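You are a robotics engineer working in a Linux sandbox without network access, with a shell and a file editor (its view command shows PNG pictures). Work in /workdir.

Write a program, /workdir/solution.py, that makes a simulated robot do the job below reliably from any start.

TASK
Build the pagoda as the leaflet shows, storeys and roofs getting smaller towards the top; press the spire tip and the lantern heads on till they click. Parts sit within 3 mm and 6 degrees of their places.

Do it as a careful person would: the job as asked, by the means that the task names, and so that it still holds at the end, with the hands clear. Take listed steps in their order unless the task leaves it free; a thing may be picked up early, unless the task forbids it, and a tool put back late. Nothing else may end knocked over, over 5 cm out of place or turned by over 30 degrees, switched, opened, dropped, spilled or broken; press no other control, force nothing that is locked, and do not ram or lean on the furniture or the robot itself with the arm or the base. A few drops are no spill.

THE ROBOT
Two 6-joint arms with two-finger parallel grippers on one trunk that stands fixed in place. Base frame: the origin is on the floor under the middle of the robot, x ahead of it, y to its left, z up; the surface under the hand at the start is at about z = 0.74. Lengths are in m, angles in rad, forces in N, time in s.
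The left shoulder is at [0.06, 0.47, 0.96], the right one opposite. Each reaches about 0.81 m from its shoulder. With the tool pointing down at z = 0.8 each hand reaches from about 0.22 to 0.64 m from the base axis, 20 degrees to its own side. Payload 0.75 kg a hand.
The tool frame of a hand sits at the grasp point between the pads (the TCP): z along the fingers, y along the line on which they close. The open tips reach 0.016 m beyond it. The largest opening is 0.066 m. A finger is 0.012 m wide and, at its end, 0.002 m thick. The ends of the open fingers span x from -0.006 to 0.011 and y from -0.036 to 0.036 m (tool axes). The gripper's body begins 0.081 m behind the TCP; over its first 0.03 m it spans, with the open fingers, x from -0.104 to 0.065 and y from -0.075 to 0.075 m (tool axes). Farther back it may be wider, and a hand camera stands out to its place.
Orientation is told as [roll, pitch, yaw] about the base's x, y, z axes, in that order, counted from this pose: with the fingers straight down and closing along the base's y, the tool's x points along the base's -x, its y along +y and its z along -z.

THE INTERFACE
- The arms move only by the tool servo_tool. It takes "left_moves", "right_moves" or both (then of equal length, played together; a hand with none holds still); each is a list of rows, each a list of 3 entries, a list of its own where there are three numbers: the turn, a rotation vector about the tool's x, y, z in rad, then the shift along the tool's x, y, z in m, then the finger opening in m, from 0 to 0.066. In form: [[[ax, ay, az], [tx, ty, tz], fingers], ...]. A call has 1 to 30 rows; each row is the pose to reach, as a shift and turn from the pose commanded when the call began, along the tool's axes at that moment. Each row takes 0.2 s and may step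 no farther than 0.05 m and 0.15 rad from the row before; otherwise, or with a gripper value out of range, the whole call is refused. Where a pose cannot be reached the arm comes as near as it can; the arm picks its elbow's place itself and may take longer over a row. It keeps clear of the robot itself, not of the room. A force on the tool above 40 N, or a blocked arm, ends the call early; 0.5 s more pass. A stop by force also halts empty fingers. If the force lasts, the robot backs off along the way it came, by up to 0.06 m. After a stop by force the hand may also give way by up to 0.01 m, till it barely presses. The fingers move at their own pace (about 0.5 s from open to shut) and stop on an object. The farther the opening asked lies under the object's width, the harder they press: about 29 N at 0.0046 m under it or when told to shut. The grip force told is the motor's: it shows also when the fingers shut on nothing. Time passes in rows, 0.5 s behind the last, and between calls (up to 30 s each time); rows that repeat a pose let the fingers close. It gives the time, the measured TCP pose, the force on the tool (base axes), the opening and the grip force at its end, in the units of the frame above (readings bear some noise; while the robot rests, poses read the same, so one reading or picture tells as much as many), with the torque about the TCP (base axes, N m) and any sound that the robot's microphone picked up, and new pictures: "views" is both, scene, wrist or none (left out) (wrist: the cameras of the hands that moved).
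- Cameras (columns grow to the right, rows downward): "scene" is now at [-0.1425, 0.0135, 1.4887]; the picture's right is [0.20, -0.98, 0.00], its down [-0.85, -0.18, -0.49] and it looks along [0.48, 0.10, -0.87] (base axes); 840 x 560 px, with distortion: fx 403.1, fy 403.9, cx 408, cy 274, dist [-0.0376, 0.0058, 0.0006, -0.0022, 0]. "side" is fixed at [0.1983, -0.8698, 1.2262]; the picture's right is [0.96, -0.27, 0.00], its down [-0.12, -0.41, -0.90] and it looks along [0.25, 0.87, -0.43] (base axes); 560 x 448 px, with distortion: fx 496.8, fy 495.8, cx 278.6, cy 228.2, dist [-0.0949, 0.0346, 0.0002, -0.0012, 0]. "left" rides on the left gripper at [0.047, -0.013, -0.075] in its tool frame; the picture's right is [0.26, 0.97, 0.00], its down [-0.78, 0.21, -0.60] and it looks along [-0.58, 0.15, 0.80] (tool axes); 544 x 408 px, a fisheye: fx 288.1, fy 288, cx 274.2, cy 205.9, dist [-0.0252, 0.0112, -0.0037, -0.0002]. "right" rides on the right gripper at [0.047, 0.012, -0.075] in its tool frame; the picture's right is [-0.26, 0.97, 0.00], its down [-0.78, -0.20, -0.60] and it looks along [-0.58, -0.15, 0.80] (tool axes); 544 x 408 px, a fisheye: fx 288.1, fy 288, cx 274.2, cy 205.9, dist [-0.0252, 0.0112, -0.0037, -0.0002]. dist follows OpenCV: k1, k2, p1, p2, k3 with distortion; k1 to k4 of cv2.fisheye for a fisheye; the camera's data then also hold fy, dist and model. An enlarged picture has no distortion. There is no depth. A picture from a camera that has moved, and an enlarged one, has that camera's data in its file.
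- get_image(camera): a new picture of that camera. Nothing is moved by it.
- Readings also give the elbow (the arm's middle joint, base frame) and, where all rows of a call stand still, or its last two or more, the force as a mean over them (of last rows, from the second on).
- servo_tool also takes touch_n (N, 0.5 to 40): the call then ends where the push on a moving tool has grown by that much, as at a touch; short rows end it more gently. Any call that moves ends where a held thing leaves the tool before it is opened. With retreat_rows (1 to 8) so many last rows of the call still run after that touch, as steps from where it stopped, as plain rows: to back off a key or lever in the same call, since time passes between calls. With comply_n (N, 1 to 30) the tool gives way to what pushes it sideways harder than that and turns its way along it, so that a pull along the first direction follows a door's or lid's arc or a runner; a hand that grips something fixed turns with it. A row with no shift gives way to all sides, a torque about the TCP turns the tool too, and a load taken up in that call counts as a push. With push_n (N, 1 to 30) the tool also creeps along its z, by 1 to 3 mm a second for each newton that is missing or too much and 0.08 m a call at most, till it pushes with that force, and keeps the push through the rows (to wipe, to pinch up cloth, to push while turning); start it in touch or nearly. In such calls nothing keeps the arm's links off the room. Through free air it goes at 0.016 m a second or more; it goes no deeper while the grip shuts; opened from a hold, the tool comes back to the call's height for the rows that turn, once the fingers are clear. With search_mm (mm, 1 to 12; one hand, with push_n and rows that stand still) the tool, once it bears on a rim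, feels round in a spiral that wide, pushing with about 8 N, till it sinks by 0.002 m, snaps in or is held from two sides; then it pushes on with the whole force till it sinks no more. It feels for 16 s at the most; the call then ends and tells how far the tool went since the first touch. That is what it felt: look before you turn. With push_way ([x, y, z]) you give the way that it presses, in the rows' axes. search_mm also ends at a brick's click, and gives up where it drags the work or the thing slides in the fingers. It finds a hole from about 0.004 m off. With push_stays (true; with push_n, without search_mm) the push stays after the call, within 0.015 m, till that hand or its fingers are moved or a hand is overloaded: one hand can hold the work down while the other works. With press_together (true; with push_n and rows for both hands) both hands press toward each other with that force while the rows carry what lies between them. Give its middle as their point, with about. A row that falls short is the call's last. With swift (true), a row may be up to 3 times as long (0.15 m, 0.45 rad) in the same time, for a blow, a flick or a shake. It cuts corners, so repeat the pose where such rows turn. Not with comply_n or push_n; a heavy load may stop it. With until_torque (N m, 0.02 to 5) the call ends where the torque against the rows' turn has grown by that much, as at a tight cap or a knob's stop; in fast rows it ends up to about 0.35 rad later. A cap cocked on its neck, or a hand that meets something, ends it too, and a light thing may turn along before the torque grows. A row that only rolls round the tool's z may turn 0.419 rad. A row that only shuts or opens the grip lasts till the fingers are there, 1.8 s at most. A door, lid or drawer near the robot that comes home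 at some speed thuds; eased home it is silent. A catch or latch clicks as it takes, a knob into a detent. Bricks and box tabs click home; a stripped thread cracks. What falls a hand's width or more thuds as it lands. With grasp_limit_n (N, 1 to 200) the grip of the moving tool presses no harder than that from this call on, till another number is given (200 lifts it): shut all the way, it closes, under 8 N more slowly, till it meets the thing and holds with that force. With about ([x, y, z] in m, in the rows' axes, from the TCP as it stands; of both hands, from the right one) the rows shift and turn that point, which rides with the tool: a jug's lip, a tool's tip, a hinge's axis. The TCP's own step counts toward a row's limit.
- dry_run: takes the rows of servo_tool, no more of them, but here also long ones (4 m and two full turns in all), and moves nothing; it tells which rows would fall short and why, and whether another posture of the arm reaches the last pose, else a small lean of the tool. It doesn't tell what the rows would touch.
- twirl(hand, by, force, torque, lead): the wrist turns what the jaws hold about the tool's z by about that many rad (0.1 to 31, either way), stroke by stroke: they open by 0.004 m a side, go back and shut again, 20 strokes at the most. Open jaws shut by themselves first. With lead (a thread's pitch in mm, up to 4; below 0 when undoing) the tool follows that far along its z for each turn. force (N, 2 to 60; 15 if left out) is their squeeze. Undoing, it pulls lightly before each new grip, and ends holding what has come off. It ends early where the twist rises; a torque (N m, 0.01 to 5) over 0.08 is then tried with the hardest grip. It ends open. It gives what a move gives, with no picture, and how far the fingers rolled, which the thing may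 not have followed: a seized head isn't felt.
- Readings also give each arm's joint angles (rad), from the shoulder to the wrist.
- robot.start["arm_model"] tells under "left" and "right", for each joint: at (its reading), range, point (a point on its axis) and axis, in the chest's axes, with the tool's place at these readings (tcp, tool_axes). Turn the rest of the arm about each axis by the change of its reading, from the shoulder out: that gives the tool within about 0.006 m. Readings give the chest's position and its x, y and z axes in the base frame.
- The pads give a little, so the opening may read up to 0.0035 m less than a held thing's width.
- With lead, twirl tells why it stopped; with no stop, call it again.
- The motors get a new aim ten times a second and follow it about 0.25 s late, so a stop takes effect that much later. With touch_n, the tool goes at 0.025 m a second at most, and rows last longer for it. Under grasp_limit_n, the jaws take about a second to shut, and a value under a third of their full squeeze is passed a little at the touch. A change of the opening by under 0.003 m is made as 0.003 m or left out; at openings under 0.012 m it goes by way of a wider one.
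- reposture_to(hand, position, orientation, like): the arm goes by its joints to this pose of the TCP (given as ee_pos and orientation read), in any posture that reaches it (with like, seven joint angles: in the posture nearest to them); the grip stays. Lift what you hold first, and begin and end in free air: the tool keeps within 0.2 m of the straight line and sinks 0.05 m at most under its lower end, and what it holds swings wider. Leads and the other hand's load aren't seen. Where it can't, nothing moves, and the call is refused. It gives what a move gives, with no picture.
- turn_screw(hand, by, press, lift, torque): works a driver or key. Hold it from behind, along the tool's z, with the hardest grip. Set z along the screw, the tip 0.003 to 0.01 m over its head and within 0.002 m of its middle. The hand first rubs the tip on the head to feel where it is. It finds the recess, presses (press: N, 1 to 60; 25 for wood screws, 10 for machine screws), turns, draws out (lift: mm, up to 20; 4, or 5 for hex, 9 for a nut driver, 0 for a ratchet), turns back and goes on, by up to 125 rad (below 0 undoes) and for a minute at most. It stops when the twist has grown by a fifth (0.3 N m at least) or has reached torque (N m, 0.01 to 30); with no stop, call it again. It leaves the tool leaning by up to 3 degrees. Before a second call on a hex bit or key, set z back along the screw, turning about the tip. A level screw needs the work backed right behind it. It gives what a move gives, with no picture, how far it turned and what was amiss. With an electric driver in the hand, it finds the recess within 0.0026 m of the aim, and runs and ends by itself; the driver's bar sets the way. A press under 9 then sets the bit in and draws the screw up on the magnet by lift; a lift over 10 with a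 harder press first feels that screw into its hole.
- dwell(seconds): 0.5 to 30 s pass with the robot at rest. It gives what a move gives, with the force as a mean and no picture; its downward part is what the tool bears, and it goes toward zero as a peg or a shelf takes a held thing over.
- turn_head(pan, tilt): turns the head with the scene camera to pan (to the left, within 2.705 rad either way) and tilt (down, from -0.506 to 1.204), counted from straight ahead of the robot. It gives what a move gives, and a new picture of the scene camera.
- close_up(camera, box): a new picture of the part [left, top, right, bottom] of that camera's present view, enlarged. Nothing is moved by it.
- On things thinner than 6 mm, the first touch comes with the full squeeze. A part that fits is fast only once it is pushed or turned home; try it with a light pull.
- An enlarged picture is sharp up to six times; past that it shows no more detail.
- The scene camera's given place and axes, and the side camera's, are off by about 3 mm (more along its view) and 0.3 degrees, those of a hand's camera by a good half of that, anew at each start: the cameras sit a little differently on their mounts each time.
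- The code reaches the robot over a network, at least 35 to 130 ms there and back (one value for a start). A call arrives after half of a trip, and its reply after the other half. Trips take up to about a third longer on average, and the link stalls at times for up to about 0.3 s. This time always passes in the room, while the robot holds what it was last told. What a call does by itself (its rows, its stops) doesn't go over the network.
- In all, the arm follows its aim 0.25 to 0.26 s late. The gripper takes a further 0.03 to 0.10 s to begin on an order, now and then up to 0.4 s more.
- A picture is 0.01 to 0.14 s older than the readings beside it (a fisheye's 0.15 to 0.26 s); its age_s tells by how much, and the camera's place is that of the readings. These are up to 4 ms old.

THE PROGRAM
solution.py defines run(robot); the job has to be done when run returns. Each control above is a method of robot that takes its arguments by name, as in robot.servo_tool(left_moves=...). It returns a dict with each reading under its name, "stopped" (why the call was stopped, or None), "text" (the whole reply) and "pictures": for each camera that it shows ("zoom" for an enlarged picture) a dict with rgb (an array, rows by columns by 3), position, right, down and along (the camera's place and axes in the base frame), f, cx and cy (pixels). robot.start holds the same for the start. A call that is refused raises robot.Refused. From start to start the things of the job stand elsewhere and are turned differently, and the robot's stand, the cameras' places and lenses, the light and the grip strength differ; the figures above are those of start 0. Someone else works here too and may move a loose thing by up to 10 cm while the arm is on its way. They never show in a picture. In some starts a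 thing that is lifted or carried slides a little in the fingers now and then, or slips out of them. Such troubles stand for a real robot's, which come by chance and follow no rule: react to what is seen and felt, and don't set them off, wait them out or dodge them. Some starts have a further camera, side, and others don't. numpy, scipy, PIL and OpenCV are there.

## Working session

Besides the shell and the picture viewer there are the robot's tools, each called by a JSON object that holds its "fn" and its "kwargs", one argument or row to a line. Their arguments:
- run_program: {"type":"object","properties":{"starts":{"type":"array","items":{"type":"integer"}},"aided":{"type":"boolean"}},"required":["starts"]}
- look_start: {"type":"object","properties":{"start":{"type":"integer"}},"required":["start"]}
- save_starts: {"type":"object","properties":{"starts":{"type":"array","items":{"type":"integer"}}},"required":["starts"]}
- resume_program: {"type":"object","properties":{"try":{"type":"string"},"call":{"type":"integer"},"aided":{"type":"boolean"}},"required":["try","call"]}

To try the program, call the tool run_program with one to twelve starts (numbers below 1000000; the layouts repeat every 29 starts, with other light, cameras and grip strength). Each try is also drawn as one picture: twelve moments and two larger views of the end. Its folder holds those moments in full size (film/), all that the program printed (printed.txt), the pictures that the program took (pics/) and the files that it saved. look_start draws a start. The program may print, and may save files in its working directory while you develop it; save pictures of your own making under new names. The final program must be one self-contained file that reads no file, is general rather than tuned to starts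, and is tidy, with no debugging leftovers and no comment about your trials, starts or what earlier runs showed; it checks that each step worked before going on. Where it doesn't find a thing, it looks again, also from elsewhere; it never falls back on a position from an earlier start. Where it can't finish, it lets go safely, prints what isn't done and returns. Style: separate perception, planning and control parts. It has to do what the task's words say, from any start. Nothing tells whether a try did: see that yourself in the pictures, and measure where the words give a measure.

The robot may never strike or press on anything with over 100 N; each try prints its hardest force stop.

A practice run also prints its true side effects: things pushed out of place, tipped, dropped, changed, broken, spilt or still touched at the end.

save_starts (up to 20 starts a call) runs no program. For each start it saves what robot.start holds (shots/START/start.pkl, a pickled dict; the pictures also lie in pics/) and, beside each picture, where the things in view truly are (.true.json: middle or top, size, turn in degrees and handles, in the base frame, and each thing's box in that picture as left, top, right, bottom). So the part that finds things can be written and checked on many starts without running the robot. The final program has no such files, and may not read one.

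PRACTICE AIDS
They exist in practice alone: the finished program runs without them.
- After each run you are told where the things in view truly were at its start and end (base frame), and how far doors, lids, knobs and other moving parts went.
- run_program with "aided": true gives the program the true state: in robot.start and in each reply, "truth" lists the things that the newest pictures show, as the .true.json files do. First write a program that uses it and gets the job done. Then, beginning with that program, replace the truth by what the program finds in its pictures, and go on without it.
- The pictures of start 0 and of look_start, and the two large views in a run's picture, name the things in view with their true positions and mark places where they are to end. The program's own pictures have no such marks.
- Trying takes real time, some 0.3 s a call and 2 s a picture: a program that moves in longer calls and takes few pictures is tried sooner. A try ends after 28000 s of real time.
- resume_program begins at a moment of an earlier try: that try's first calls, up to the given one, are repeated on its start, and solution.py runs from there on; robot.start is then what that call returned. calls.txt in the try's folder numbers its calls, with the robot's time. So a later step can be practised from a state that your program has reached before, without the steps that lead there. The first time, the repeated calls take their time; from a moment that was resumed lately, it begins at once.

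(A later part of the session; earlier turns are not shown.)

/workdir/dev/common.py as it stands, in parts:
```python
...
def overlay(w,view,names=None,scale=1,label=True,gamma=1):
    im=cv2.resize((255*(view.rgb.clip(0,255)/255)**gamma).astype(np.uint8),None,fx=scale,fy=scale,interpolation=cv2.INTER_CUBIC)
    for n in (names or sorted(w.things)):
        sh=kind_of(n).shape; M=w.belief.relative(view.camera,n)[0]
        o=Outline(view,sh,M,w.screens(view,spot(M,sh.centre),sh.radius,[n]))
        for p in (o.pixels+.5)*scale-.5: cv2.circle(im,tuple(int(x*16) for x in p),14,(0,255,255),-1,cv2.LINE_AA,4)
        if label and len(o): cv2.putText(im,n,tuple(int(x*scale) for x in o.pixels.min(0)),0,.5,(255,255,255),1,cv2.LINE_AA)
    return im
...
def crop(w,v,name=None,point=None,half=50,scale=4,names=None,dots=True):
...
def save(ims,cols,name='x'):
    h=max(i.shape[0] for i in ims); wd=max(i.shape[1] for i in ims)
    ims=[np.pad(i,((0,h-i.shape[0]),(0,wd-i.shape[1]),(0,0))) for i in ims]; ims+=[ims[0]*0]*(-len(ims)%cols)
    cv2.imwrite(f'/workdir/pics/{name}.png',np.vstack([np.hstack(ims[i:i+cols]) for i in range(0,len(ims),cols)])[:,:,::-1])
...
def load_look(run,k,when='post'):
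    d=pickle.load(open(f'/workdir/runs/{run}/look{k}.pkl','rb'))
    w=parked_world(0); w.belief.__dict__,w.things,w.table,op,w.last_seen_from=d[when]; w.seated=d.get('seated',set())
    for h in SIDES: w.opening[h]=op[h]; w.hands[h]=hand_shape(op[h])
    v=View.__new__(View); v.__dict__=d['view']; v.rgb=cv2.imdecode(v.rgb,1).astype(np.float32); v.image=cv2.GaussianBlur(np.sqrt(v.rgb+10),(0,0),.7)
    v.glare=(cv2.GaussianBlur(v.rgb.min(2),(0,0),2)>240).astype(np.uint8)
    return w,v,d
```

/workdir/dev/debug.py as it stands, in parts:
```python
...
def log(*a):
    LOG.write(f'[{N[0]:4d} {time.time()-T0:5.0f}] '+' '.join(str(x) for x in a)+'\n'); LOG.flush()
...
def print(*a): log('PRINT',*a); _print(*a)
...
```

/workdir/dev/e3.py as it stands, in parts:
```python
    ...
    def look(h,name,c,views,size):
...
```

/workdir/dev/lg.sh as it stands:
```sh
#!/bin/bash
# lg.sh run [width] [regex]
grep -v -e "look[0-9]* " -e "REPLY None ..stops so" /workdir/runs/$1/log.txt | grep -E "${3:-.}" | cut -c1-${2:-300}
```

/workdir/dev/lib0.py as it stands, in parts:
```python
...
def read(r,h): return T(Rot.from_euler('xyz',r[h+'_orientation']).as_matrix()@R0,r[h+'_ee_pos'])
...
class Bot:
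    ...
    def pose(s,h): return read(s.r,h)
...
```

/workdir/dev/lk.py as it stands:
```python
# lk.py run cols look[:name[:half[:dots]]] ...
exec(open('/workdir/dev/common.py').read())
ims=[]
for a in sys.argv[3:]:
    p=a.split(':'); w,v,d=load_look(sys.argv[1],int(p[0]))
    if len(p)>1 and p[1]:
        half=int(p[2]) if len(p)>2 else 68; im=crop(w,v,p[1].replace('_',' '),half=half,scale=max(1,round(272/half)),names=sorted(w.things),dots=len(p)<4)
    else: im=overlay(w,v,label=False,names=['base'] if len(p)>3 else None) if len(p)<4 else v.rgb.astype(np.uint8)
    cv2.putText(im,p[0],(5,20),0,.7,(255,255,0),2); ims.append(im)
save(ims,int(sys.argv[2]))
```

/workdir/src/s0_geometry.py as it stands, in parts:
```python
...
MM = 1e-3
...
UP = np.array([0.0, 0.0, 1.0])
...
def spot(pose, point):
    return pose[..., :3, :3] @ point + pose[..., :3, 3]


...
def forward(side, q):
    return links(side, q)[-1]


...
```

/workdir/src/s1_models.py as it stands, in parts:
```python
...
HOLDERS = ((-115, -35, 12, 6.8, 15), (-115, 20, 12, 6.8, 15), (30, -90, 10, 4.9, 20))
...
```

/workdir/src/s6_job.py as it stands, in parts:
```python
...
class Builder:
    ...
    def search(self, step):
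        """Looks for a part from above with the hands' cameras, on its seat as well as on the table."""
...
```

```bash
cd /workdir; python - <<'E'
import pickle
C={c['n']:c for c in pickle.load(open('runs/034_start47/calls.pkl','rb'))}
for n in range(284,299):
    if n in C: print(n,C[n]['F'],C[n]['w'],C[n]['rows'])
E
grep -E "^\[ (27[0-9]|29[0-9]|308|34[0-9]) .*look" runs/034_start47/log.txt | cut -c1-220; dev/lg.sh 034_start47 330 | awk '/isn.t as it was/{f=1} f' | head -16
```

```text
284 [2.2, 2.3, 2.1] 0.0229 0
285 [0.4, 0.7, 2.4] 0.0229 0
286 [-1.7, -2.4, 5.0] 0.0229 0
287 [2.4, 3.8, 5.9] 0.0229 0
288 [-0.3, 2.1, 8.0] 0.0229 0
289 [-2.1, -2.8, 10.8] 0.0229 0
290 [0.2, 2.0, 12.7] 0.0229 0
291 [0.4, 1.7, 13.4] 0.0229 0
292 [0.3, 1.5, 13.6] 0.0229 0
293 [-0.5, -0.3, 7.8] 0.0229 0
294 [-1.0, 0.0, 0.7] 0.0229 0
295 [3.8, 8.0, -1.2] 0.0357 6
296 [4.3, 8.5, -1.9] 0.0357 9
298 [0.6, 3.5, 1.1] 0.0357 0
[ 274  1429]   look47 right f288 0.8s x1: base 0.77/150/1.1/s1, head 1 0.72/135/0.7/s1, parts tray 0.88/110/1.4/s2, stairs 0.80/88/0.4/s2, ring 2 0.76/93/0.8/s1, head 2 0.83/82/0.3/s1, ring 3 0.87/74/0.3/s0, post 2 0.72/
[ 275  1432]   look48 right f1282 0.3s x1: post 2 0.86/77/0.8/s2, base 0.78/29/0.5/s3, head 2 0.88/22/0.5/s2  
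[ 277  1439]   look49 right f288 0.5s x1: head 1 0.69/131/0.4/s2, base 0.71/131/0.3/s1, ring 3 0.83/113/0.4/s0, stairs 0.81/88/0.2/s1, head 2 0.76/83/0.1/s0, ring 2 0.82/67/0.6/s1, parts tray 0.90/20/0.1/s0, post 2 NO, p
[ 278  1442]   look50 right f1482 0.5s x2: head 2 0.65/83/0.4/s1, post 2 NO  
[ 297  1483]   look51 right f288 1.3s x4: base 0.72/150/0.2/s1, head 1 0.74/125/0.2/s0, ring 3 0.83/113/0.4/s0, head 2 NO, stairs 0.77/90/0.2/s1, ring 2 0.80/113/0.6/s0, parts tray 0.81/56/0.1/s0, roof tray 0.89/57/0.2/s
[ 308  1511]   look52 scene f1554 0.8s x1: parts tray 0.91/523/0.4/s1, base 0.86/327/0.3/s1, roof tray 0.92/218/0.5/s1, storey 2 0.96/144/0.2/s0, storey 1 0.91/141/0.1/s0, roof 2 0.94/139/1.1/s1, storey 3 0.92/138/0.5/s0
[ 308  1512]   look53 scene f1554 0.8s x1: parts tray 0.91/523/0.3/s1, base 0.87/326/0.3/s0, roof tray 0.92/218/0.4/s1, storey 2 0.96/144/0.2/s0, storey 1 0.91/141/0.1/s0, roof 2 0.94/139/1.0/s0, storey 3 0.92/138/0.5/s0
[ 344  1691]   look61 right f288 1.7s x4: parts tray 0.77/150/0.1/s1, head 2 NO, ring 2 0.86/113/0.3/s0, storey 3 0.94/113/1.9/s1, storey 2 0.87/133/0.4/s1, ring 3 0.66/32/0.0/s0 MISSING {'head 2'}
[  17   766] PRINT Trouble: the stairs isn't as it was.
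[  17   766] RECOVER
[  28   807]   ENTER stairs scene [334 -62 761] tilt 0 0.80
[  28   807] SURVEY missing [] 3s
[  28   807] PICK stairs left [339. -58. 778.] lean15 o56 q[-1.    1.09  0.74 -0.27  1.27 -1.71]
[  42   843]   approach up [-1.4 -1.5 -1.4] [-0.2 1.6 -0.2] [0.2 0.0 0.2] n 8 tilt [-0.1 0.1 -0.1]
[  46   849]   grasp w-1.3 [-0.5 0.2 1.0 0.0 0.1 -0.1]
[  47   853] MOUNT stairs left [374. 107. 777.] lean15 o43 q[-0.95  0.63  1.65  0.34  0.75  1.85]
[  67   901]   approach up n 14 tilt [1.0 0.4 0.3]
[  67   901]   lower tilt [1.0 0.4 0.3]
[  74   914] REPLY stopped (left hand): the force on the tool passed its limit at 41 N (the readings are from after the stop); the commanded pose is now the measured one ['stops so far: 1, the hardest at 41 N', 'stopped (left hand): the force on the tool passed its limit at 41 N (the readings are from after the stop); the comman
[  74   914]   approach up n 3 tilt [0.2 1.0 -1.8]
[  74   914] PRINT Trouble: the left arm was stopped: stopped (left hand): the force on the tool passed its limit at 41 N (the readings are from after the stop); the commanded pose is now the measured one.
[  74   914] RECOVER
[  84   946] SURVEY missing [] 2s
[  84   952] PUT_DOWN stairs left [285.  67. 770.] lean3 o56 q[-1.04  0.66  1.6  -0.07  0.89  1.9 ]
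```

```bash
cd /workdir; grep -E "^\[  (4[7-9]|[5-7][0-9]) .*look" runs/034_start47/log.txt | cut -c1-200; python - <<'E'
exec(open('/workdir/dev/common.py').read())
C={c['n']:c for c in pickle.load(open('runs/034_start47/calls.pkl','rb'))}
for n in range(47,76):
    if n in C and C[n]['side']=='left': c=C[n]; print(n,c['F'],c['w'],c['rows'],(forward('left',c['q'])[:3,3]*1e3).round(1),((c['q']-c['aim'])*1e3).round())
E
```

```text
[  50   868]   look6 left f288 0.5s x1: base 0.83/185/0.2/s2, stairs 0.76/66/0.4/s1, ring 3 0.67/116/1.0/s2, storey 2 0.86/98/0.4/s1, roof tray 0.89/23/0.7/s1, ring 2 0.64/116/0.2/s0, roof 2 0.57/24/2
[  52   875]   look7 left f288 0.4s x1: base 0.83/104/0.7/s2, ring 3 0.79/113/0.6/s1, stairs 0.85/66/0.1/s0, storey 2 0.86/56/0.1/s0, ring 2 0.74/98/0.2/s1, parts tray 0.88/29/0.0/s0, roof tray 0.83/1
[  53   877]   look8 left f1128 0.2s x1: stairs 0.84/66/0.4/s4, base 0.69/17/0.1/s0  
[  69   904]   look9 left f288 0.3s x1: base 0.85/121/0.7/s6, storey 2 0.85/112/0.4/s3, ring 3 0.74/116/0.7/s1, stairs 0.68/77/2.2/s6, parts tray 0.85/33/0.0/s0, roof tray 0.70/21/0.2/s0, ring 2 0.51/
[  70   906]   look10 left f1126 0.2s x1: stairs 0.75/77/0.5/s2, base 0.63/12/0.1/s0  
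47 [0.0, -0.7, -3.0] 0.0307 8 [338.6 -60.4 818.3] [ 1. 36. 26.  1. -6.  4.]Traceback (most recent call last):
  File "<stdin>", line 4, in <module>
KeyError: 'aim'
```

```bash
cd /workdir; python - <<'E'
exec(open('/workdir/dev/common.py').read())
C={c['n']:c for c in pickle.load(open('runs/034_start47/calls.pkl','rb'))}
for n in range(49,76):
    if n in C and C[n]['side']=='left': c=C[n]; print(n,c['F'],c['w'],c['rows'],(forward('left',c['q'])[:3,3]*1e3).round(1),((c['q']-c.get('aim',c['q']))*1e3).round())
E
python dev/lk.py 034_start47 3 7 8 9
```

```text
49 [-2.4, 1.9, 0.6] 0.0307 24 [371.4 154.8 835.2] [-6. 11.  3.  0.  5. -4.]
51 [-0.8, 3.4, 3.0] 0.0307 13 [371.5 106.5 793.8] [ 3. 11.  7. -0.  3.  6.]
54 [-1.2, -0.4, -3.4] 0.0307 0 [375.5 104.5 801.6] [-4. 34. 14. -6.  1.  5.]
55 [-2.1, 1.9, 14.8] 0.0307 0 [377.2 102.8 802.8] [  8. -11.  -6.  -2.  12.  14.]
56 [-3.3, 0.5, 20.4] 0.031 0 [377.4 102.1 801.9] [-10. -21.  -6.  13.   7.  -8.]
57 [-5.1, 4.9, 25.6] 0.031 0 [373.1 101.1 796.8] [  3. -31. -11.  11.  17.   9.]
58 [-9.8, 6.9, 19.1] 0.031 0 [373.2 100.8 796.9] [-18. -16.   4.   5.   8.  -8.]
59 [-8.4, 2.5, 31.6] 0.031 0 [373.1 100.7 796.2] [-20. -31. -15.  -0.  21.   4.]
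60 [-9.5, 4.1, 19.4] 0.031 0 [373.2 100.6 796.6] [-28. -17.   3.  10.   4. -12.]
61 [-8.4, 0.7, 31.5] 0.031 0 [373.2 100.7 796.3] [-27. -33. -17.  -8.  20.  11.]
62 [-8.3, 3.1, 17.3] 0.031 0 [373.2 100.6 796.7] [-35. -19.   4.   7.  -2.  -7.]
63 [-8.7, -0.1, 29.2] 0.031 0 [373.3 100.6 796.4] [-33. -35. -17. -12.  17.  14.]
64 [-9.4, 2.0, 17.4] 0.031 0 [373.3 100.4 796.6] [-41. -17.  -1.   9.   2. -15.]
65 [-7.5, -1.5, 29.7] 0.031 0 [373.3 100.5 796.2] [-36. -33. -19.  -6.  16.   1.]
66 [-8.5, 1.2, 17.9] 0.031 0 [373.3 100.4 796.7] [-40. -18.  -3.   7.  -0.  -9.]
67 [-9.4, -1.6, 31.6] 0.031 0 [373.3 100.5 796.3] [-34. -33. -23. -14.  18.  13.]
68 [3.0, -4.1, -2.6] 0.0307 0 [383.9 111.2 805.2] [-1. 32.  6.  3. -3. -8.]
71 [-6.8, 8.1, 20.9] 0.031 0 [388.7 112.1 804. ] [  1. -25.   1.  11.   8.  -9.]
72 [0.4, 6.9, 35.8] 0.031 0 [389.1 111.6 803.7] [ 30. -38. -25.  22.  36. -11.]
73 [-2.5, 14.1, 25.2] 0.031 0 [389.1 107.7 804.4] [ 55. -29.  -3.  22.  30.   5.]
74 [-1.3, 1.8, 2.0] 0.031 0 [389.1 107.5 804.4] [0. 0. 0. 0. 0. 0.]
75 [2.0, -1.3, 9.2] 0.031 0 [389.1 107.5 804.3] [ 8.  5. -1.  3.  1.  0.]
```

View /workdir/pics/x.png

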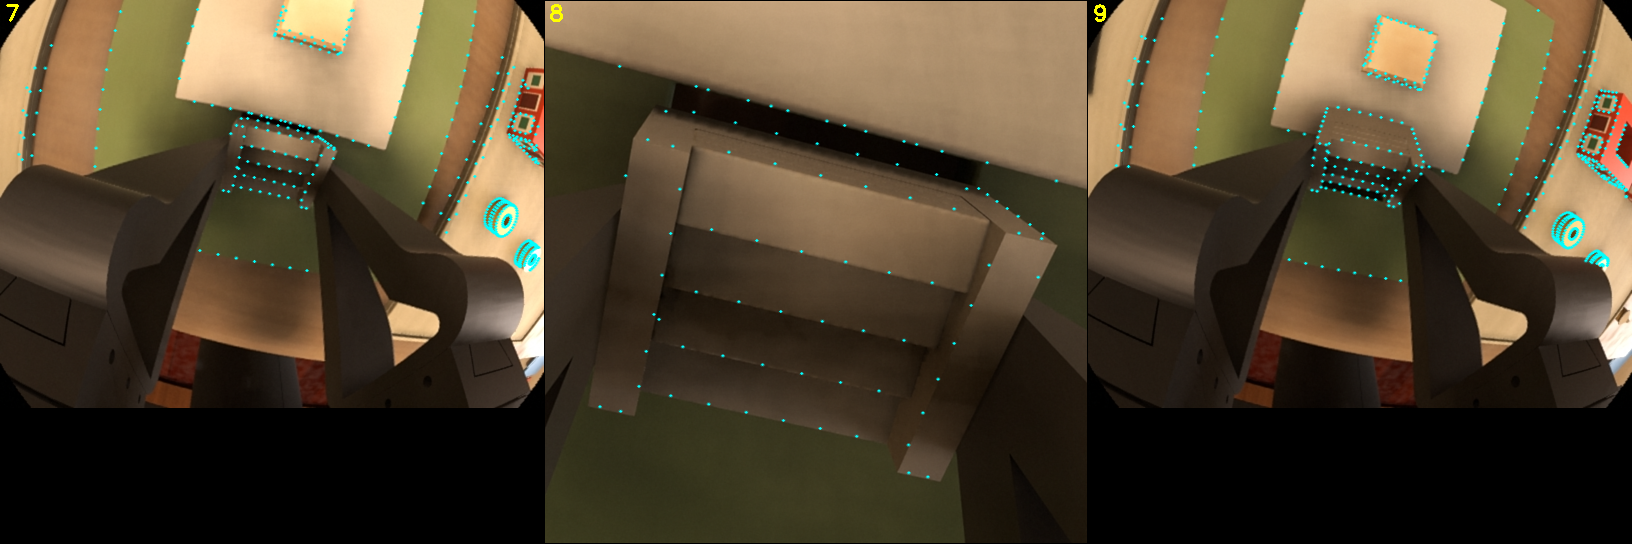

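```bash
cd /workdir; grep -E "head 2" runs/034_start47/log.txt | grep -E "ENTER|PICK|RECONS" | cut -c1-120 | head -24; python - <<'E'
exec(open('/workdir/dev/common.py').read())
ims=[]
for k,half in ((53,34),(61,68),(51,136)):
    w,v,d=load_look('034_start47',k); ims.append(crop(w,v,point=[.325,-.165,.758] if k!=51 else w.pose('post 2')[:3,3]+.02*UP,half=half,scale=272//half,dots=False))
save(ims,3)
E
```

```text
[ 257  1391] PICK head 2 right [ 336. -282.  761.] lean15 o36 q[ 0.72  0.48  2.05 -0.29  0.8  -0.69]
[ 308  1549]   ENTER head 2 scene [318 -163 767] tilt 37 0.68
[ 341  1676] PICK head 2 right [ 313. -157.  776.] lean22 o49 q[ 1.06  0.58  1.81 -0.45  0.94 -0.94]
[ 344  1692]   ENTER head 2 right [328 -166 761] tilt 166 0.65
[ 344  1692]   RECONSIDERED head 2 right [328 -166 761] tilt 37 -> 166 0.65
[ 354  1758]   ENTER head 2 scene [318 -163 767] tilt 36 0.68
[ 354  1762] PICK head 2 right [ 313. -157.  776.] lean21 o49 q[ 1.06  0.58  1.8  -0.44  0.94 -0.94]
[ 359  1813]   ENTER head 2 right [327 -168 761] tilt 175 0.72
[ 359  1813]   RECONSIDERED head 2 right [327 -168 761] tilt 36 -> 175 0.72
[ 369  1872]   ENTER head 2 scene [318 -162 767] tilt 37 0.69
[ 369  1876] PICK head 2 right [ 313. -157.  776.] lean22 o49 q[ 1.07  0.58  1.81 -0.45  0.94 -0.94]
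[ 372  1919]   ENTER head 2 right [327 -168 761] tilt 167 0.71
[ 372  1919]   RECONSIDERED head 2 right [327 -168 761] tilt 37 -> 167 0.71
[ 372  1968] PICK head 2 right [ 331. -171.  773.] lean47 o49 q[ 0.49  0.73  1.74  0.83  1.18 -2.46]
[ 386  2072]   ENTER head 2 scene [318 -163 768] tilt 36 0.69
[ 386  2076] PICK head 2 right [ 320. -163.  779.] lean6 o49 q[ 0.91  0.46  1.95 -0.13  0.65  0.92]
[ 389  2120]   ENTER head 2 right [321 -162 764] tilt 152 0.59
[ 389  2120]   RECONSIDERED head 2 right [321 -162 764] tilt 36 -> 152 0.59
[ 399  2178] PICK head 2 right [ 329. -157.  770.] lean32 o49 q[0.81 0.87 1.29 0.1  1.53 0.16]
[ 404  2228]   ENTER head 2 right [330 -166 758] tilt 166 0.78
[ 404  2228]   RECONSIDERED head 2 right [330 -166 758] tilt 153 -> 166 0.78
[ 404  2276] PICK head 2 right [ 330. -175.  766.] lean47 o49 q[0.51 0.54 2.25 1.73 0.69 0.56]
[ 429  2425]   ENTER head 2 scene [327 -111 755] tilt 36 0.70
[ 429  2430] PICK head 2 right [ 329. -111.  766.] lean6 o49 q[ 0.96  0.6   1.75 -0.11  0.72  0.81]
```

View /workdir/pics/x.png

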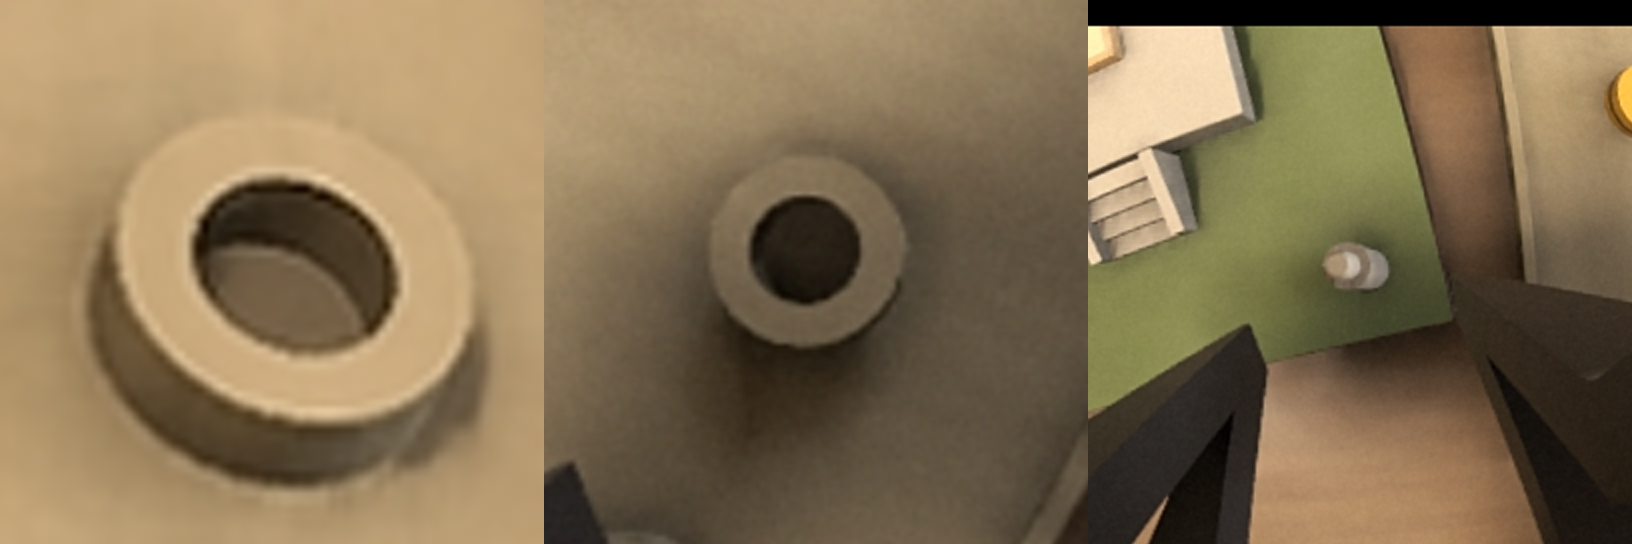

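```bash
cd /workdir; python - <<'E'
exec(open('/workdir/dev/common.py').read())
w,v,d=load_look('034_start47',53)
print([ (spot(w.pose('parts tray'),np.array([x,y,15])*MM)*1e3).round() for x,y,*_ in HOLDERS], v.rgb.shape)
im=overlay(w,v,label=False,names=['parts tray']); cv2.imwrite('pics/x.png',cv2.resize(im,None,fx=.62,fy=.62,interpolation=cv2.INTER_AREA)[:,:,::-1])
E
```

```text
[array([ 328., -167.,  755.]), array([ 328., -112.,  755.]), array([ 474., -221.,  755.])] (1080, 2438, 3)
```

View /workdir/pics/x.png

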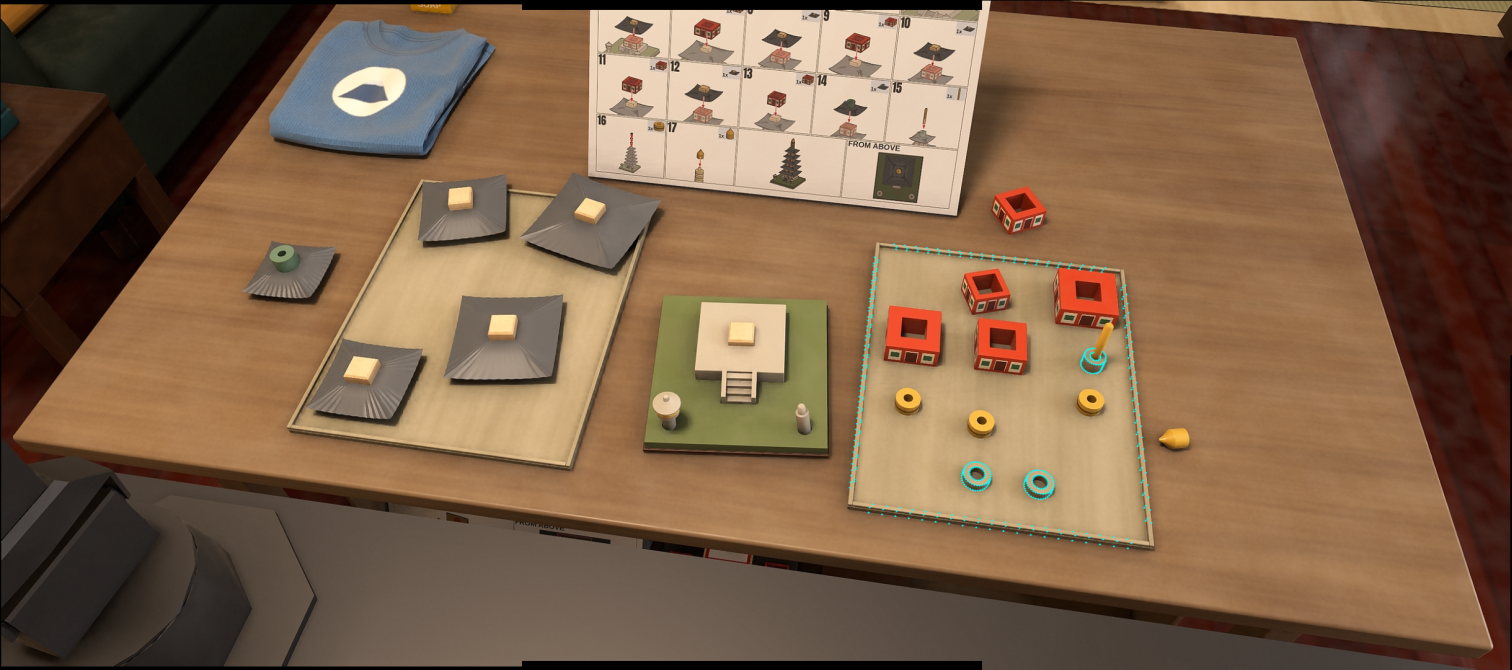

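```bash
cd /workdir; awk '/MOUNT tip/{f=1} f' runs/034_start48/log.txt | cut -c1-330 | head -34
```

```text
[ 997  3192] MOUNT tip right [ 468.   94. 1025.] lean60 o29 q[0.86 0.67 1.02 0.62 0.51 2.42]
[1001  3223]   look177 right f288 2.9s x4: ring 3 0.72/60/2.3/s0, roof 5 0.70/57/1.6/s8, tip 0.71/51/2.4/s1, ring 2 0.75/53/3.0/s5, ring 1 0.79/50/0.2/s0, head 2 0.64/114/1.8/s2, roof tray 0.80/167/1.4/s1, base 0.62/44/0.2/s1, roof 3 NO, parts tray 0.71/32/1.3/s3, roof 2 NO, leaflet 0.99/22/1.8/s6  
[1002  3237]   look178 right f1520 1.1s x4: ring 3 0.72/72/1.0/s4, ring 1 0.56/49/0.3/s1, ring 2 0.50/44/0.9/s5, roof 5 0.59/37/0.3/s3, tip 0.67/24/0.3/s2, spire NO  
[1004  3255]   look179 right f288 2.0s x4: ring 3 0.69/63/0.3/s1, roof 5 0.75/53/0.2/s1, tip 0.72/51/0.5/s0, ring 1 0.82/50/0.1/s0, ring 2 0.65/41/0.4/s1, head 2 0.64/114/0.4/s0, roof 4 0.41/12/0.1/s0, roof tray 0.81/177/0.4/s1, roof 3 NO, base 0.55/35/0.1/s0, roof 2 NO, parts tray 0.70/33/0.2/s0, leaflet 0.99/22/0.5/s1  
[1005  3266]   look180 right f1503 0.9s x4: ring 3 0.68/64/0.6/s5, tip 0.55/54/2.5/s6, ring 2 NO, ring 1 0.45/15/0.3/s1  
[1011  3296]   approach up [5.5 -2.1 -3.7] [1.3 0.3 2.2] [4.4 -0.8 -4.4] [0.6 -0.5 1.4] [0.1 -0.0 -0.4] n 6 tilt [0.3 -0.2 0.1]
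[1018  3331]   lower [0.1 0.2 -15.6]1 [-0.6 0.9 -13.3]2 [-0.6 0.7 -12.6]1 [-0.1 -0.7 -11.6]4 [1.1 -1.4 -11.5]5 [0.5 -1.1 -11.3]5 [-0.1 -1.3 -11.0]7 tilt [-0.9 0.3 0.2]
[1020  3341]   look181 right f288 1.9s x4: ring 3 0.68/61/0.2/s1, roof 5 0.75/54/0.3/s2, ring 1 0.72/50/0.1/s0, tip 0.66/50/0.5/s0, ring 2 0.67/37/0.1/s0, head 2 0.66/114/0.3/s1, roof 4 NO, roof tray 0.80/172/0.3/s1, roof 3 NO, base 0.58/35/0.1/s0, roof 2 NO, parts tray 0.73/31/0.2/s1, leaflet 0.99/22/0.4/s1  
[1021  3351]   look182 right f1503 0.7s x3: ring 3 0.56/57/0.9/s5, tip 0.56/53/1.9/s4, ring 2 0.60/16/0.4/s1  
[1026  3379]   lower [0.4 0.9 -12.3]3 [-0.9 -0.1 -11.7]4 [-1.1 -1.0 -11.7]5 [-0.7 -2.0 -11.5]7 tilt [-1.0 0.5 0.2]
[1028  3390]   look183 right f288 1.9s x4: ring 3 0.52/68/0.5/s3, ring 1 0.67/50/0.5/s2, roof 5 0.73/54/0.1/s0, tip 0.66/50/0.6/s0, ring 2 0.65/43/0.1/s0, head 2 0.68/114/0.2/s1, roof 4 0.48/12/0.0/s0, roof tray 0.83/172/0.0/s0, roof 3 NO, base 0.55/35/0.1/s0, roof 2 NO, parts tray 0.74/29/0.1/s0, roof 1 0.63/12/0.0/s0, leaflet 
[1029  3399]   look184 right f1503 0.4s x2: ring 3 NO, tip 0.58/53/1.6/s3  
[1040  3462]   lower [1.1 0.9 -12.3]3 [0.3 0.7 -11.9]4 [0.1 0.3 -11.7]4 [-0.4 -0.2 -12.2]4 [-1.0 -0.7 -12.0]4 [-0.3 -1.0 -11.8]6 [0.9 -1.5 -10.8]7 [0.9 -0.3 -8.1]9 [2.3 0.8 -4.3]10 [2.1 0.7 -4.1]13 tilt [0.9 0.6 -0.6]
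[1041  3467]   press y58 x1 [0.88 0.66 1.00 0.51 0.56 2.40] [-0.8 0.0 -0.7]7
[1045  3485]   look185 right f288 2.6s x4: roof 5 0.75/90/0.9/s10, ring 3 0.61/87/0.5/s4, ring 1 0.72/79/0.7/s1, tip 0.57/64/7.7/s9, ring 2 0.70/81/0.2/s0, roof 4 0.45/34/0.2/s1, head 2 0.68/112/0.4/s1, roof 3 0.46/34/0.3/s1, base 0.58/91/0.3/s2, roof 2 NO, roof 1 0.55/35/0.1/s0, roof tray 0.83/175/0.2/s0, head 1 0.85/45/0.8/s1,
[1046  3490]   look186 right f1432 1.7s x4: ring 3 NO, ring 2 0.59/80/0.4/s1, ring 1 0.65/73/0.2/s1, tip 0.53/56/1.0/s3, roof 5 0.82/37/0.5/s5, roof tray 0.49/15/0.1/s0 MISSING {'ring 3'}
[1046  3490]   seat tip [1.7 2.2 -4.2] tilt 16.0 truth err None
[1046  3490] PRINT Trouble: the tip doesn't sit right.
[1046  3490] RECOVER
[1057  3512]   look187 scene f1563 0.8s x1: parts tray 0.90/530/0.5/s3, roof tray 0.92/264/0.5/s3, base 0.84/205/0.3/s1, roof 5 0.84/128/1.3/s28, head 2 0.74/125/1.4/s5, head 1 0.78/124/1.3/s4, ring 3 0.49/91/2.5/s3, stairs 0.83/91/0.6/s0, ring 1 0.66/86/5.0/s11, ring 2 0.51/83/1.8/s5, tip NO, roof 4 0.82/53/0.4/s2, roof 3 0.83/
[1057  3513]   look188 scene f1563 0.7s x1: parts tray 0.90/530/0.5/s3, roof tray 0.92/264/0.5/s2, base 0.84/204/0.2/s0, roof 5 0.85/129/0.3/s3, head 2 0.75/125/1.4/s2, head 1 0.78/124/1.5/s2, ring 3 0.55/109/1.8/s5, stairs 0.83/91/0.7/s0, ring 1 0.67/86/4.3/s4, ring 2 0.57/83/3.8/s5, roof 4 0.82/53/0.2/s1, roof 3 0.83/51/0.5/s1
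[1057  3561] SURVEY missing ['tip'] 51s
[1057  3561] SEARCH tip
[1061  3592]   look189 right f288 0.7s x1: storey 5 0.78/132/0.3/s1, base 0.79/120/1.2/s1, storey 4 0.83/81/0.3/s0, head 2 0.74/78/0.1/s0, roof 4 0.53/47/0.2/s1, storey 3 0.93/39/0.4/s2, roof 1 0.65/38/0.1/s1, parts tray 0.92/73/0.3/s1, stairs 0.43/50/0.2/s1, roof 3 0.48/33/0.1/s0, head 1 0.71/74/0.3/s2, roof 2 0.86/30/0.2/s2, s
[1067  3688]   look190 left f288 0.3s x1: roof tray 0.90/197/0.5/s0, base 0.74/75/1.0/s2, head 1 0.85/44/0.5/s1  
[1070  3769]   look191 left f288 0.6s x1: head 2 0.61/110/1.3/s1, head 1 0.74/126/1.0/s2, base 0.77/146/0.3/s1, parts tray 0.72/415/0.8/s3, stairs 0.78/91/0.2/s1, roof 2 0.80/27/0.1/s0, roof 1 0.90/24/0.1/s1, storey 3 0.93/15/0.2/s0, storey 2 0.86/14/0.1/s0, post 1 0.68/14/0.4/s0  
[1070  3829]   ENTER tip left [425 133 778] tilt 125 0.36
[1070  3836] PRINT Trouble: no grip brings the tip to its seat.
[1070  3836] RECOVER
[1080  3873]   look192 scene f1563 0.6s x1: parts tray 0.90/530/0.6/s2, roof tray 0.92/264/0.5/s2, base 0.84/204/0.2/s0, roof 5 0.86/128/0.2/s1, head 2 0.76/125/1.5/s1, head 1 0.78/124/1.8/s1, ring 3 0.60/110/0.7/s6, stairs 0.83/91/0.6/s0, ring 1 0.69/86/4.0/s2, ring 2 0.58/83/3.8/s4, roof 4 0.82/53/0.1/s1, roof 3 0.84/51/0.4/s1
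[1080  3919] SURVEY missing ['tip'] 47s
[1080  3919] SEARCH tip
[1084  3950]   look193 right f288 0.7s x1: storey 5 0.77/132/0.4/s1, base 0.78/122/1.0/s1, head 2 0.74/80/0.2/s0, storey 4 0.83/80/0.2/s0, roof 4 0.52/47/0.2/s1, storey 3 0.91/39/0.3/s1, roof 1 0.66/38/0.1/s1, parts tray 0.91/73/0.4/s1, stairs 0.54/50/0.2/s1, roof 3 0.55/33/0.1/s1, head 1 0.70/74/0.4/s1, roof 2 0.88/30/0.1/s1, s
[1084  4010]   ENTER tip right [429 46 762] tilt 125 0.51
```

```bash
cd /workdir; python dev/lk.py 034_start48 3 178 180 182 184 186 187:ring_3:136:n
```

```text
(no output)
```

View /workdir/pics/x.png

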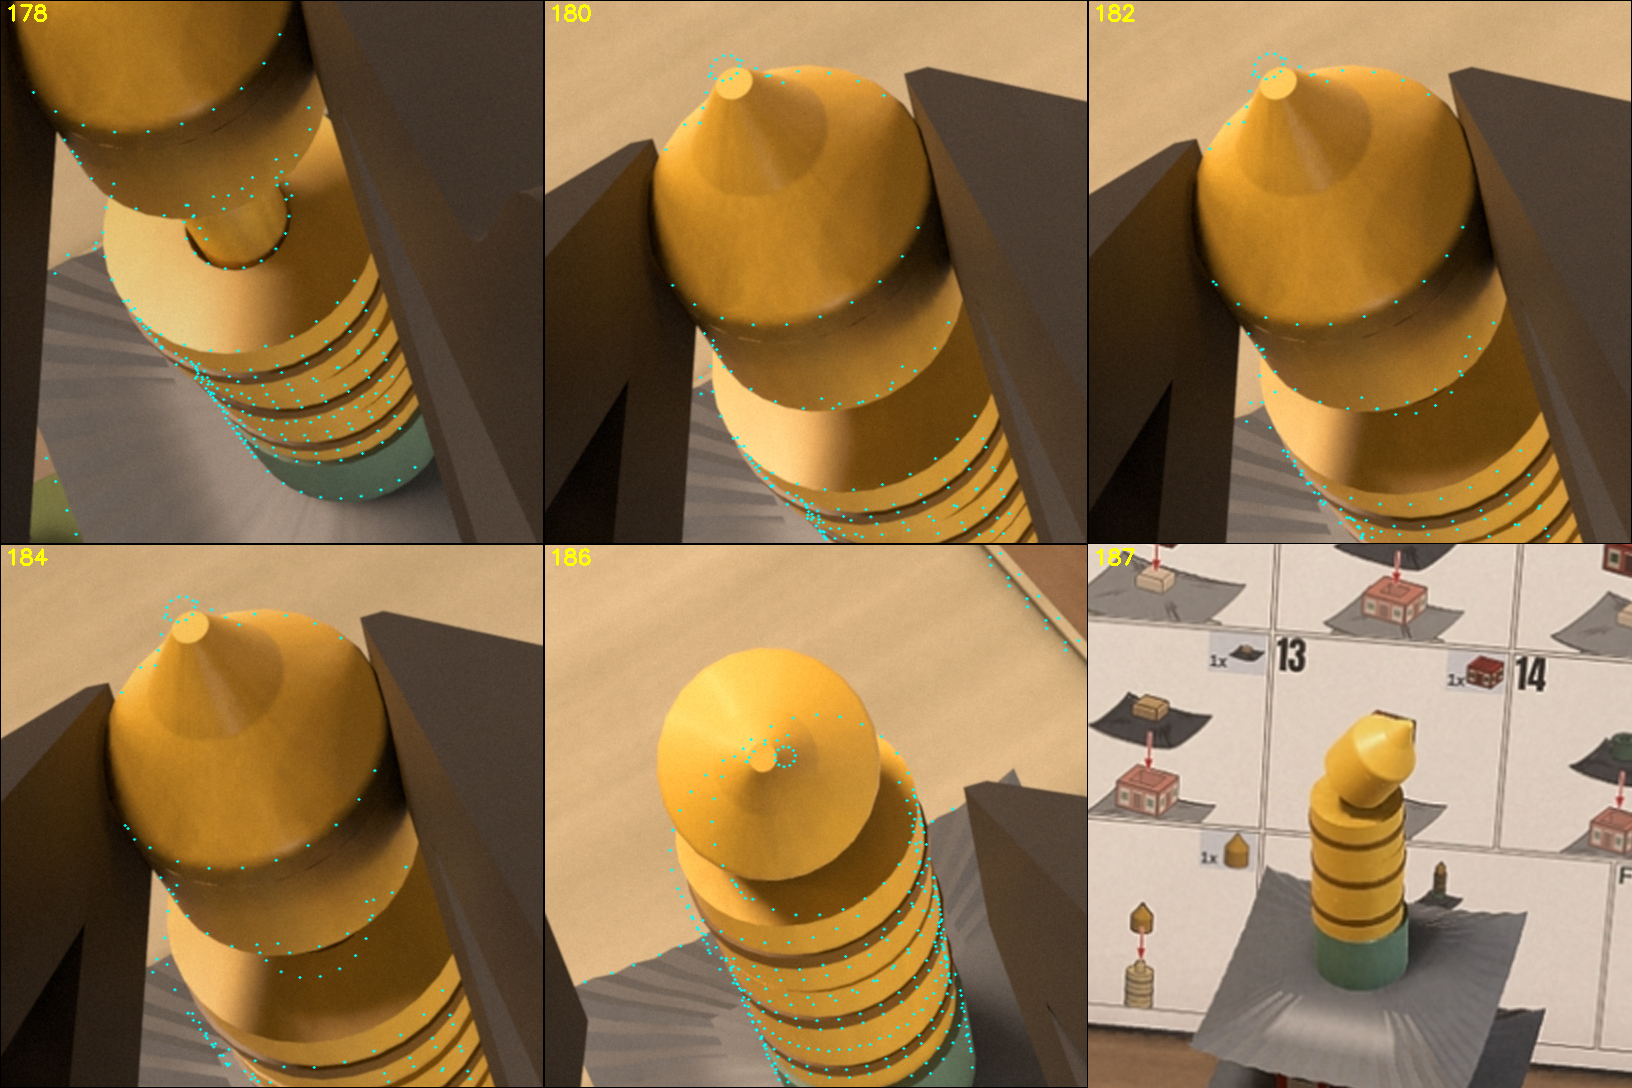

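```bash
cd /workdir; cat dev/fit.py; python - <<'E'
import glob,re
for d in sorted(glob.glob('runs/03[0-4]_start*')):
    out=[];held=False
    for l in open(d+'/log.txt'):
        if m:=re.search(r'look(\d+) (left|right) f1\d\d\d .*tip (0\.\d+)/(\d+)',l):
            if int(m[4])>45: out.append(m[1])
    if out: print(d[5:],' '.join(out))
E
```

```text
from common import *
def bundle(build,th,obs,widths=(3,2,1.2,.8,.7,.7,.7),prior=None,names=None,verbose=True):
    """obs: list of [view,pose,cov,screens]; poses are updated"""
    th=np.array(th,float); th0=th.copy(); n=len(th); prior=np.full(n,3.) if prior is None else np.array(prior,float)
    pri=[o[1].copy() for o in obs]
    for wd in widths:
        sh=build(th); shs=[build(th+1e-4*np.eye(n)[k]) for k in range(n)]
        H=np.diag(1/prior**2); g=-(th-th0)/prior**2; back=[]; sup=[]; rms=[]
        for o,p0 in zip(obs,pri):
            v,pose,cov,scr=o; O=Outline(v,sh,pose,scr)
            if len(O)<10: back.append(None); continue
            eye=invert(pose)[:3,3]; P=sh.outline(eye)[0]
            idx=[int(np.flatnonzero((P==p).all(1))[0]) for p in O.points]
            D=np.zeros((len(O),n))
            for k in range(n):
                Q=shs[k].outline(eye)[0]
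                if Q.shape==P.shape: D[:,k]=((v.pixels(apply(pose,Q[idx]))-O.pixels)*O.normals).sum(1)/1e-4
            w_=np.maximum(wd,.1*MM*O.scale*wd/.7)
            off,st=O.nearby_edges(v,np.ceil(2.5*w_.max())); b=st**2/(st**2+.06)*np.exp(-(off/w_[:,None])**2/2)
            W=b/(b.sum(1,keepdims=True)+.15)/(w_[:,None])**2; r=(W*off).sum(1); W=W.sum(1)
            J=np.einsum('ni,nij->nj',O.normals,O.motion); K=np.linalg.inv(cov+1e-14*np.eye(6)); e=untwist(invert(p0)@pose)
            A=np.linalg.inv(J.T@(J*W[:,None])+K); B=J.T@(D*W[:,None]); a=J.T@r-K@e
            H+=D.T@(D*W[:,None])-B.T@A@B; g+=D.T@r-B.T@A@a; back.append((A,B,a)); sup.append(O.support(v,O.pixels[None],1).mean())
        d=np.linalg.solve(H,g)*1.3; th+=d
        for o,bk in zip(obs,back):
            if bk: o[1]=o[1]@twist(1.3*bk[0]@(bk[2]-bk[1]@d/1.3))
    if verbose: print('support',np.round(np.mean(sup),3),' '.join(f'{(names or range(n))[k]}={th[k]:.2f}±{np.linalg.inv(H)[k,k]**.5:.2f}' for k in range(n)))
    return th
def ob(w,v,name,loose=spread(2,2,0,0,0,1),skip=()):
    M=w.belief.relative(v.camera,name)[0]; sh=kind_of(name).shape; A=adjoint(invert(w.pose(name))@shift(*w.pose(name)[:3,3]))
    return [v,M,w.belief.uncertainty(v.camera,name)+A@loose@A.T,w.screens(v,spot(M,sh.centre),sh.radius,[name,*skip])]
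030_start10 169 183 185
030_start11 161 163
030_start13 188 190
030_start6 178 180 182 184 188 190
030_start7 169 171
031_start0 213 215 217 219 222 224 227 229 232 234 237 239 242 244 247 249 253 255 260
031_start1 175 177 179 181 185 187 190 192
031_start15 170 172 174 176
031_start3 189 191 193 195
031_start4 200 202 204 206
031_start8 212 214
032_start4 2 4
033_start4 2 4
034_start46 158 160
034_start47 214 216 218 220
034_start48 180 182 184 186
```

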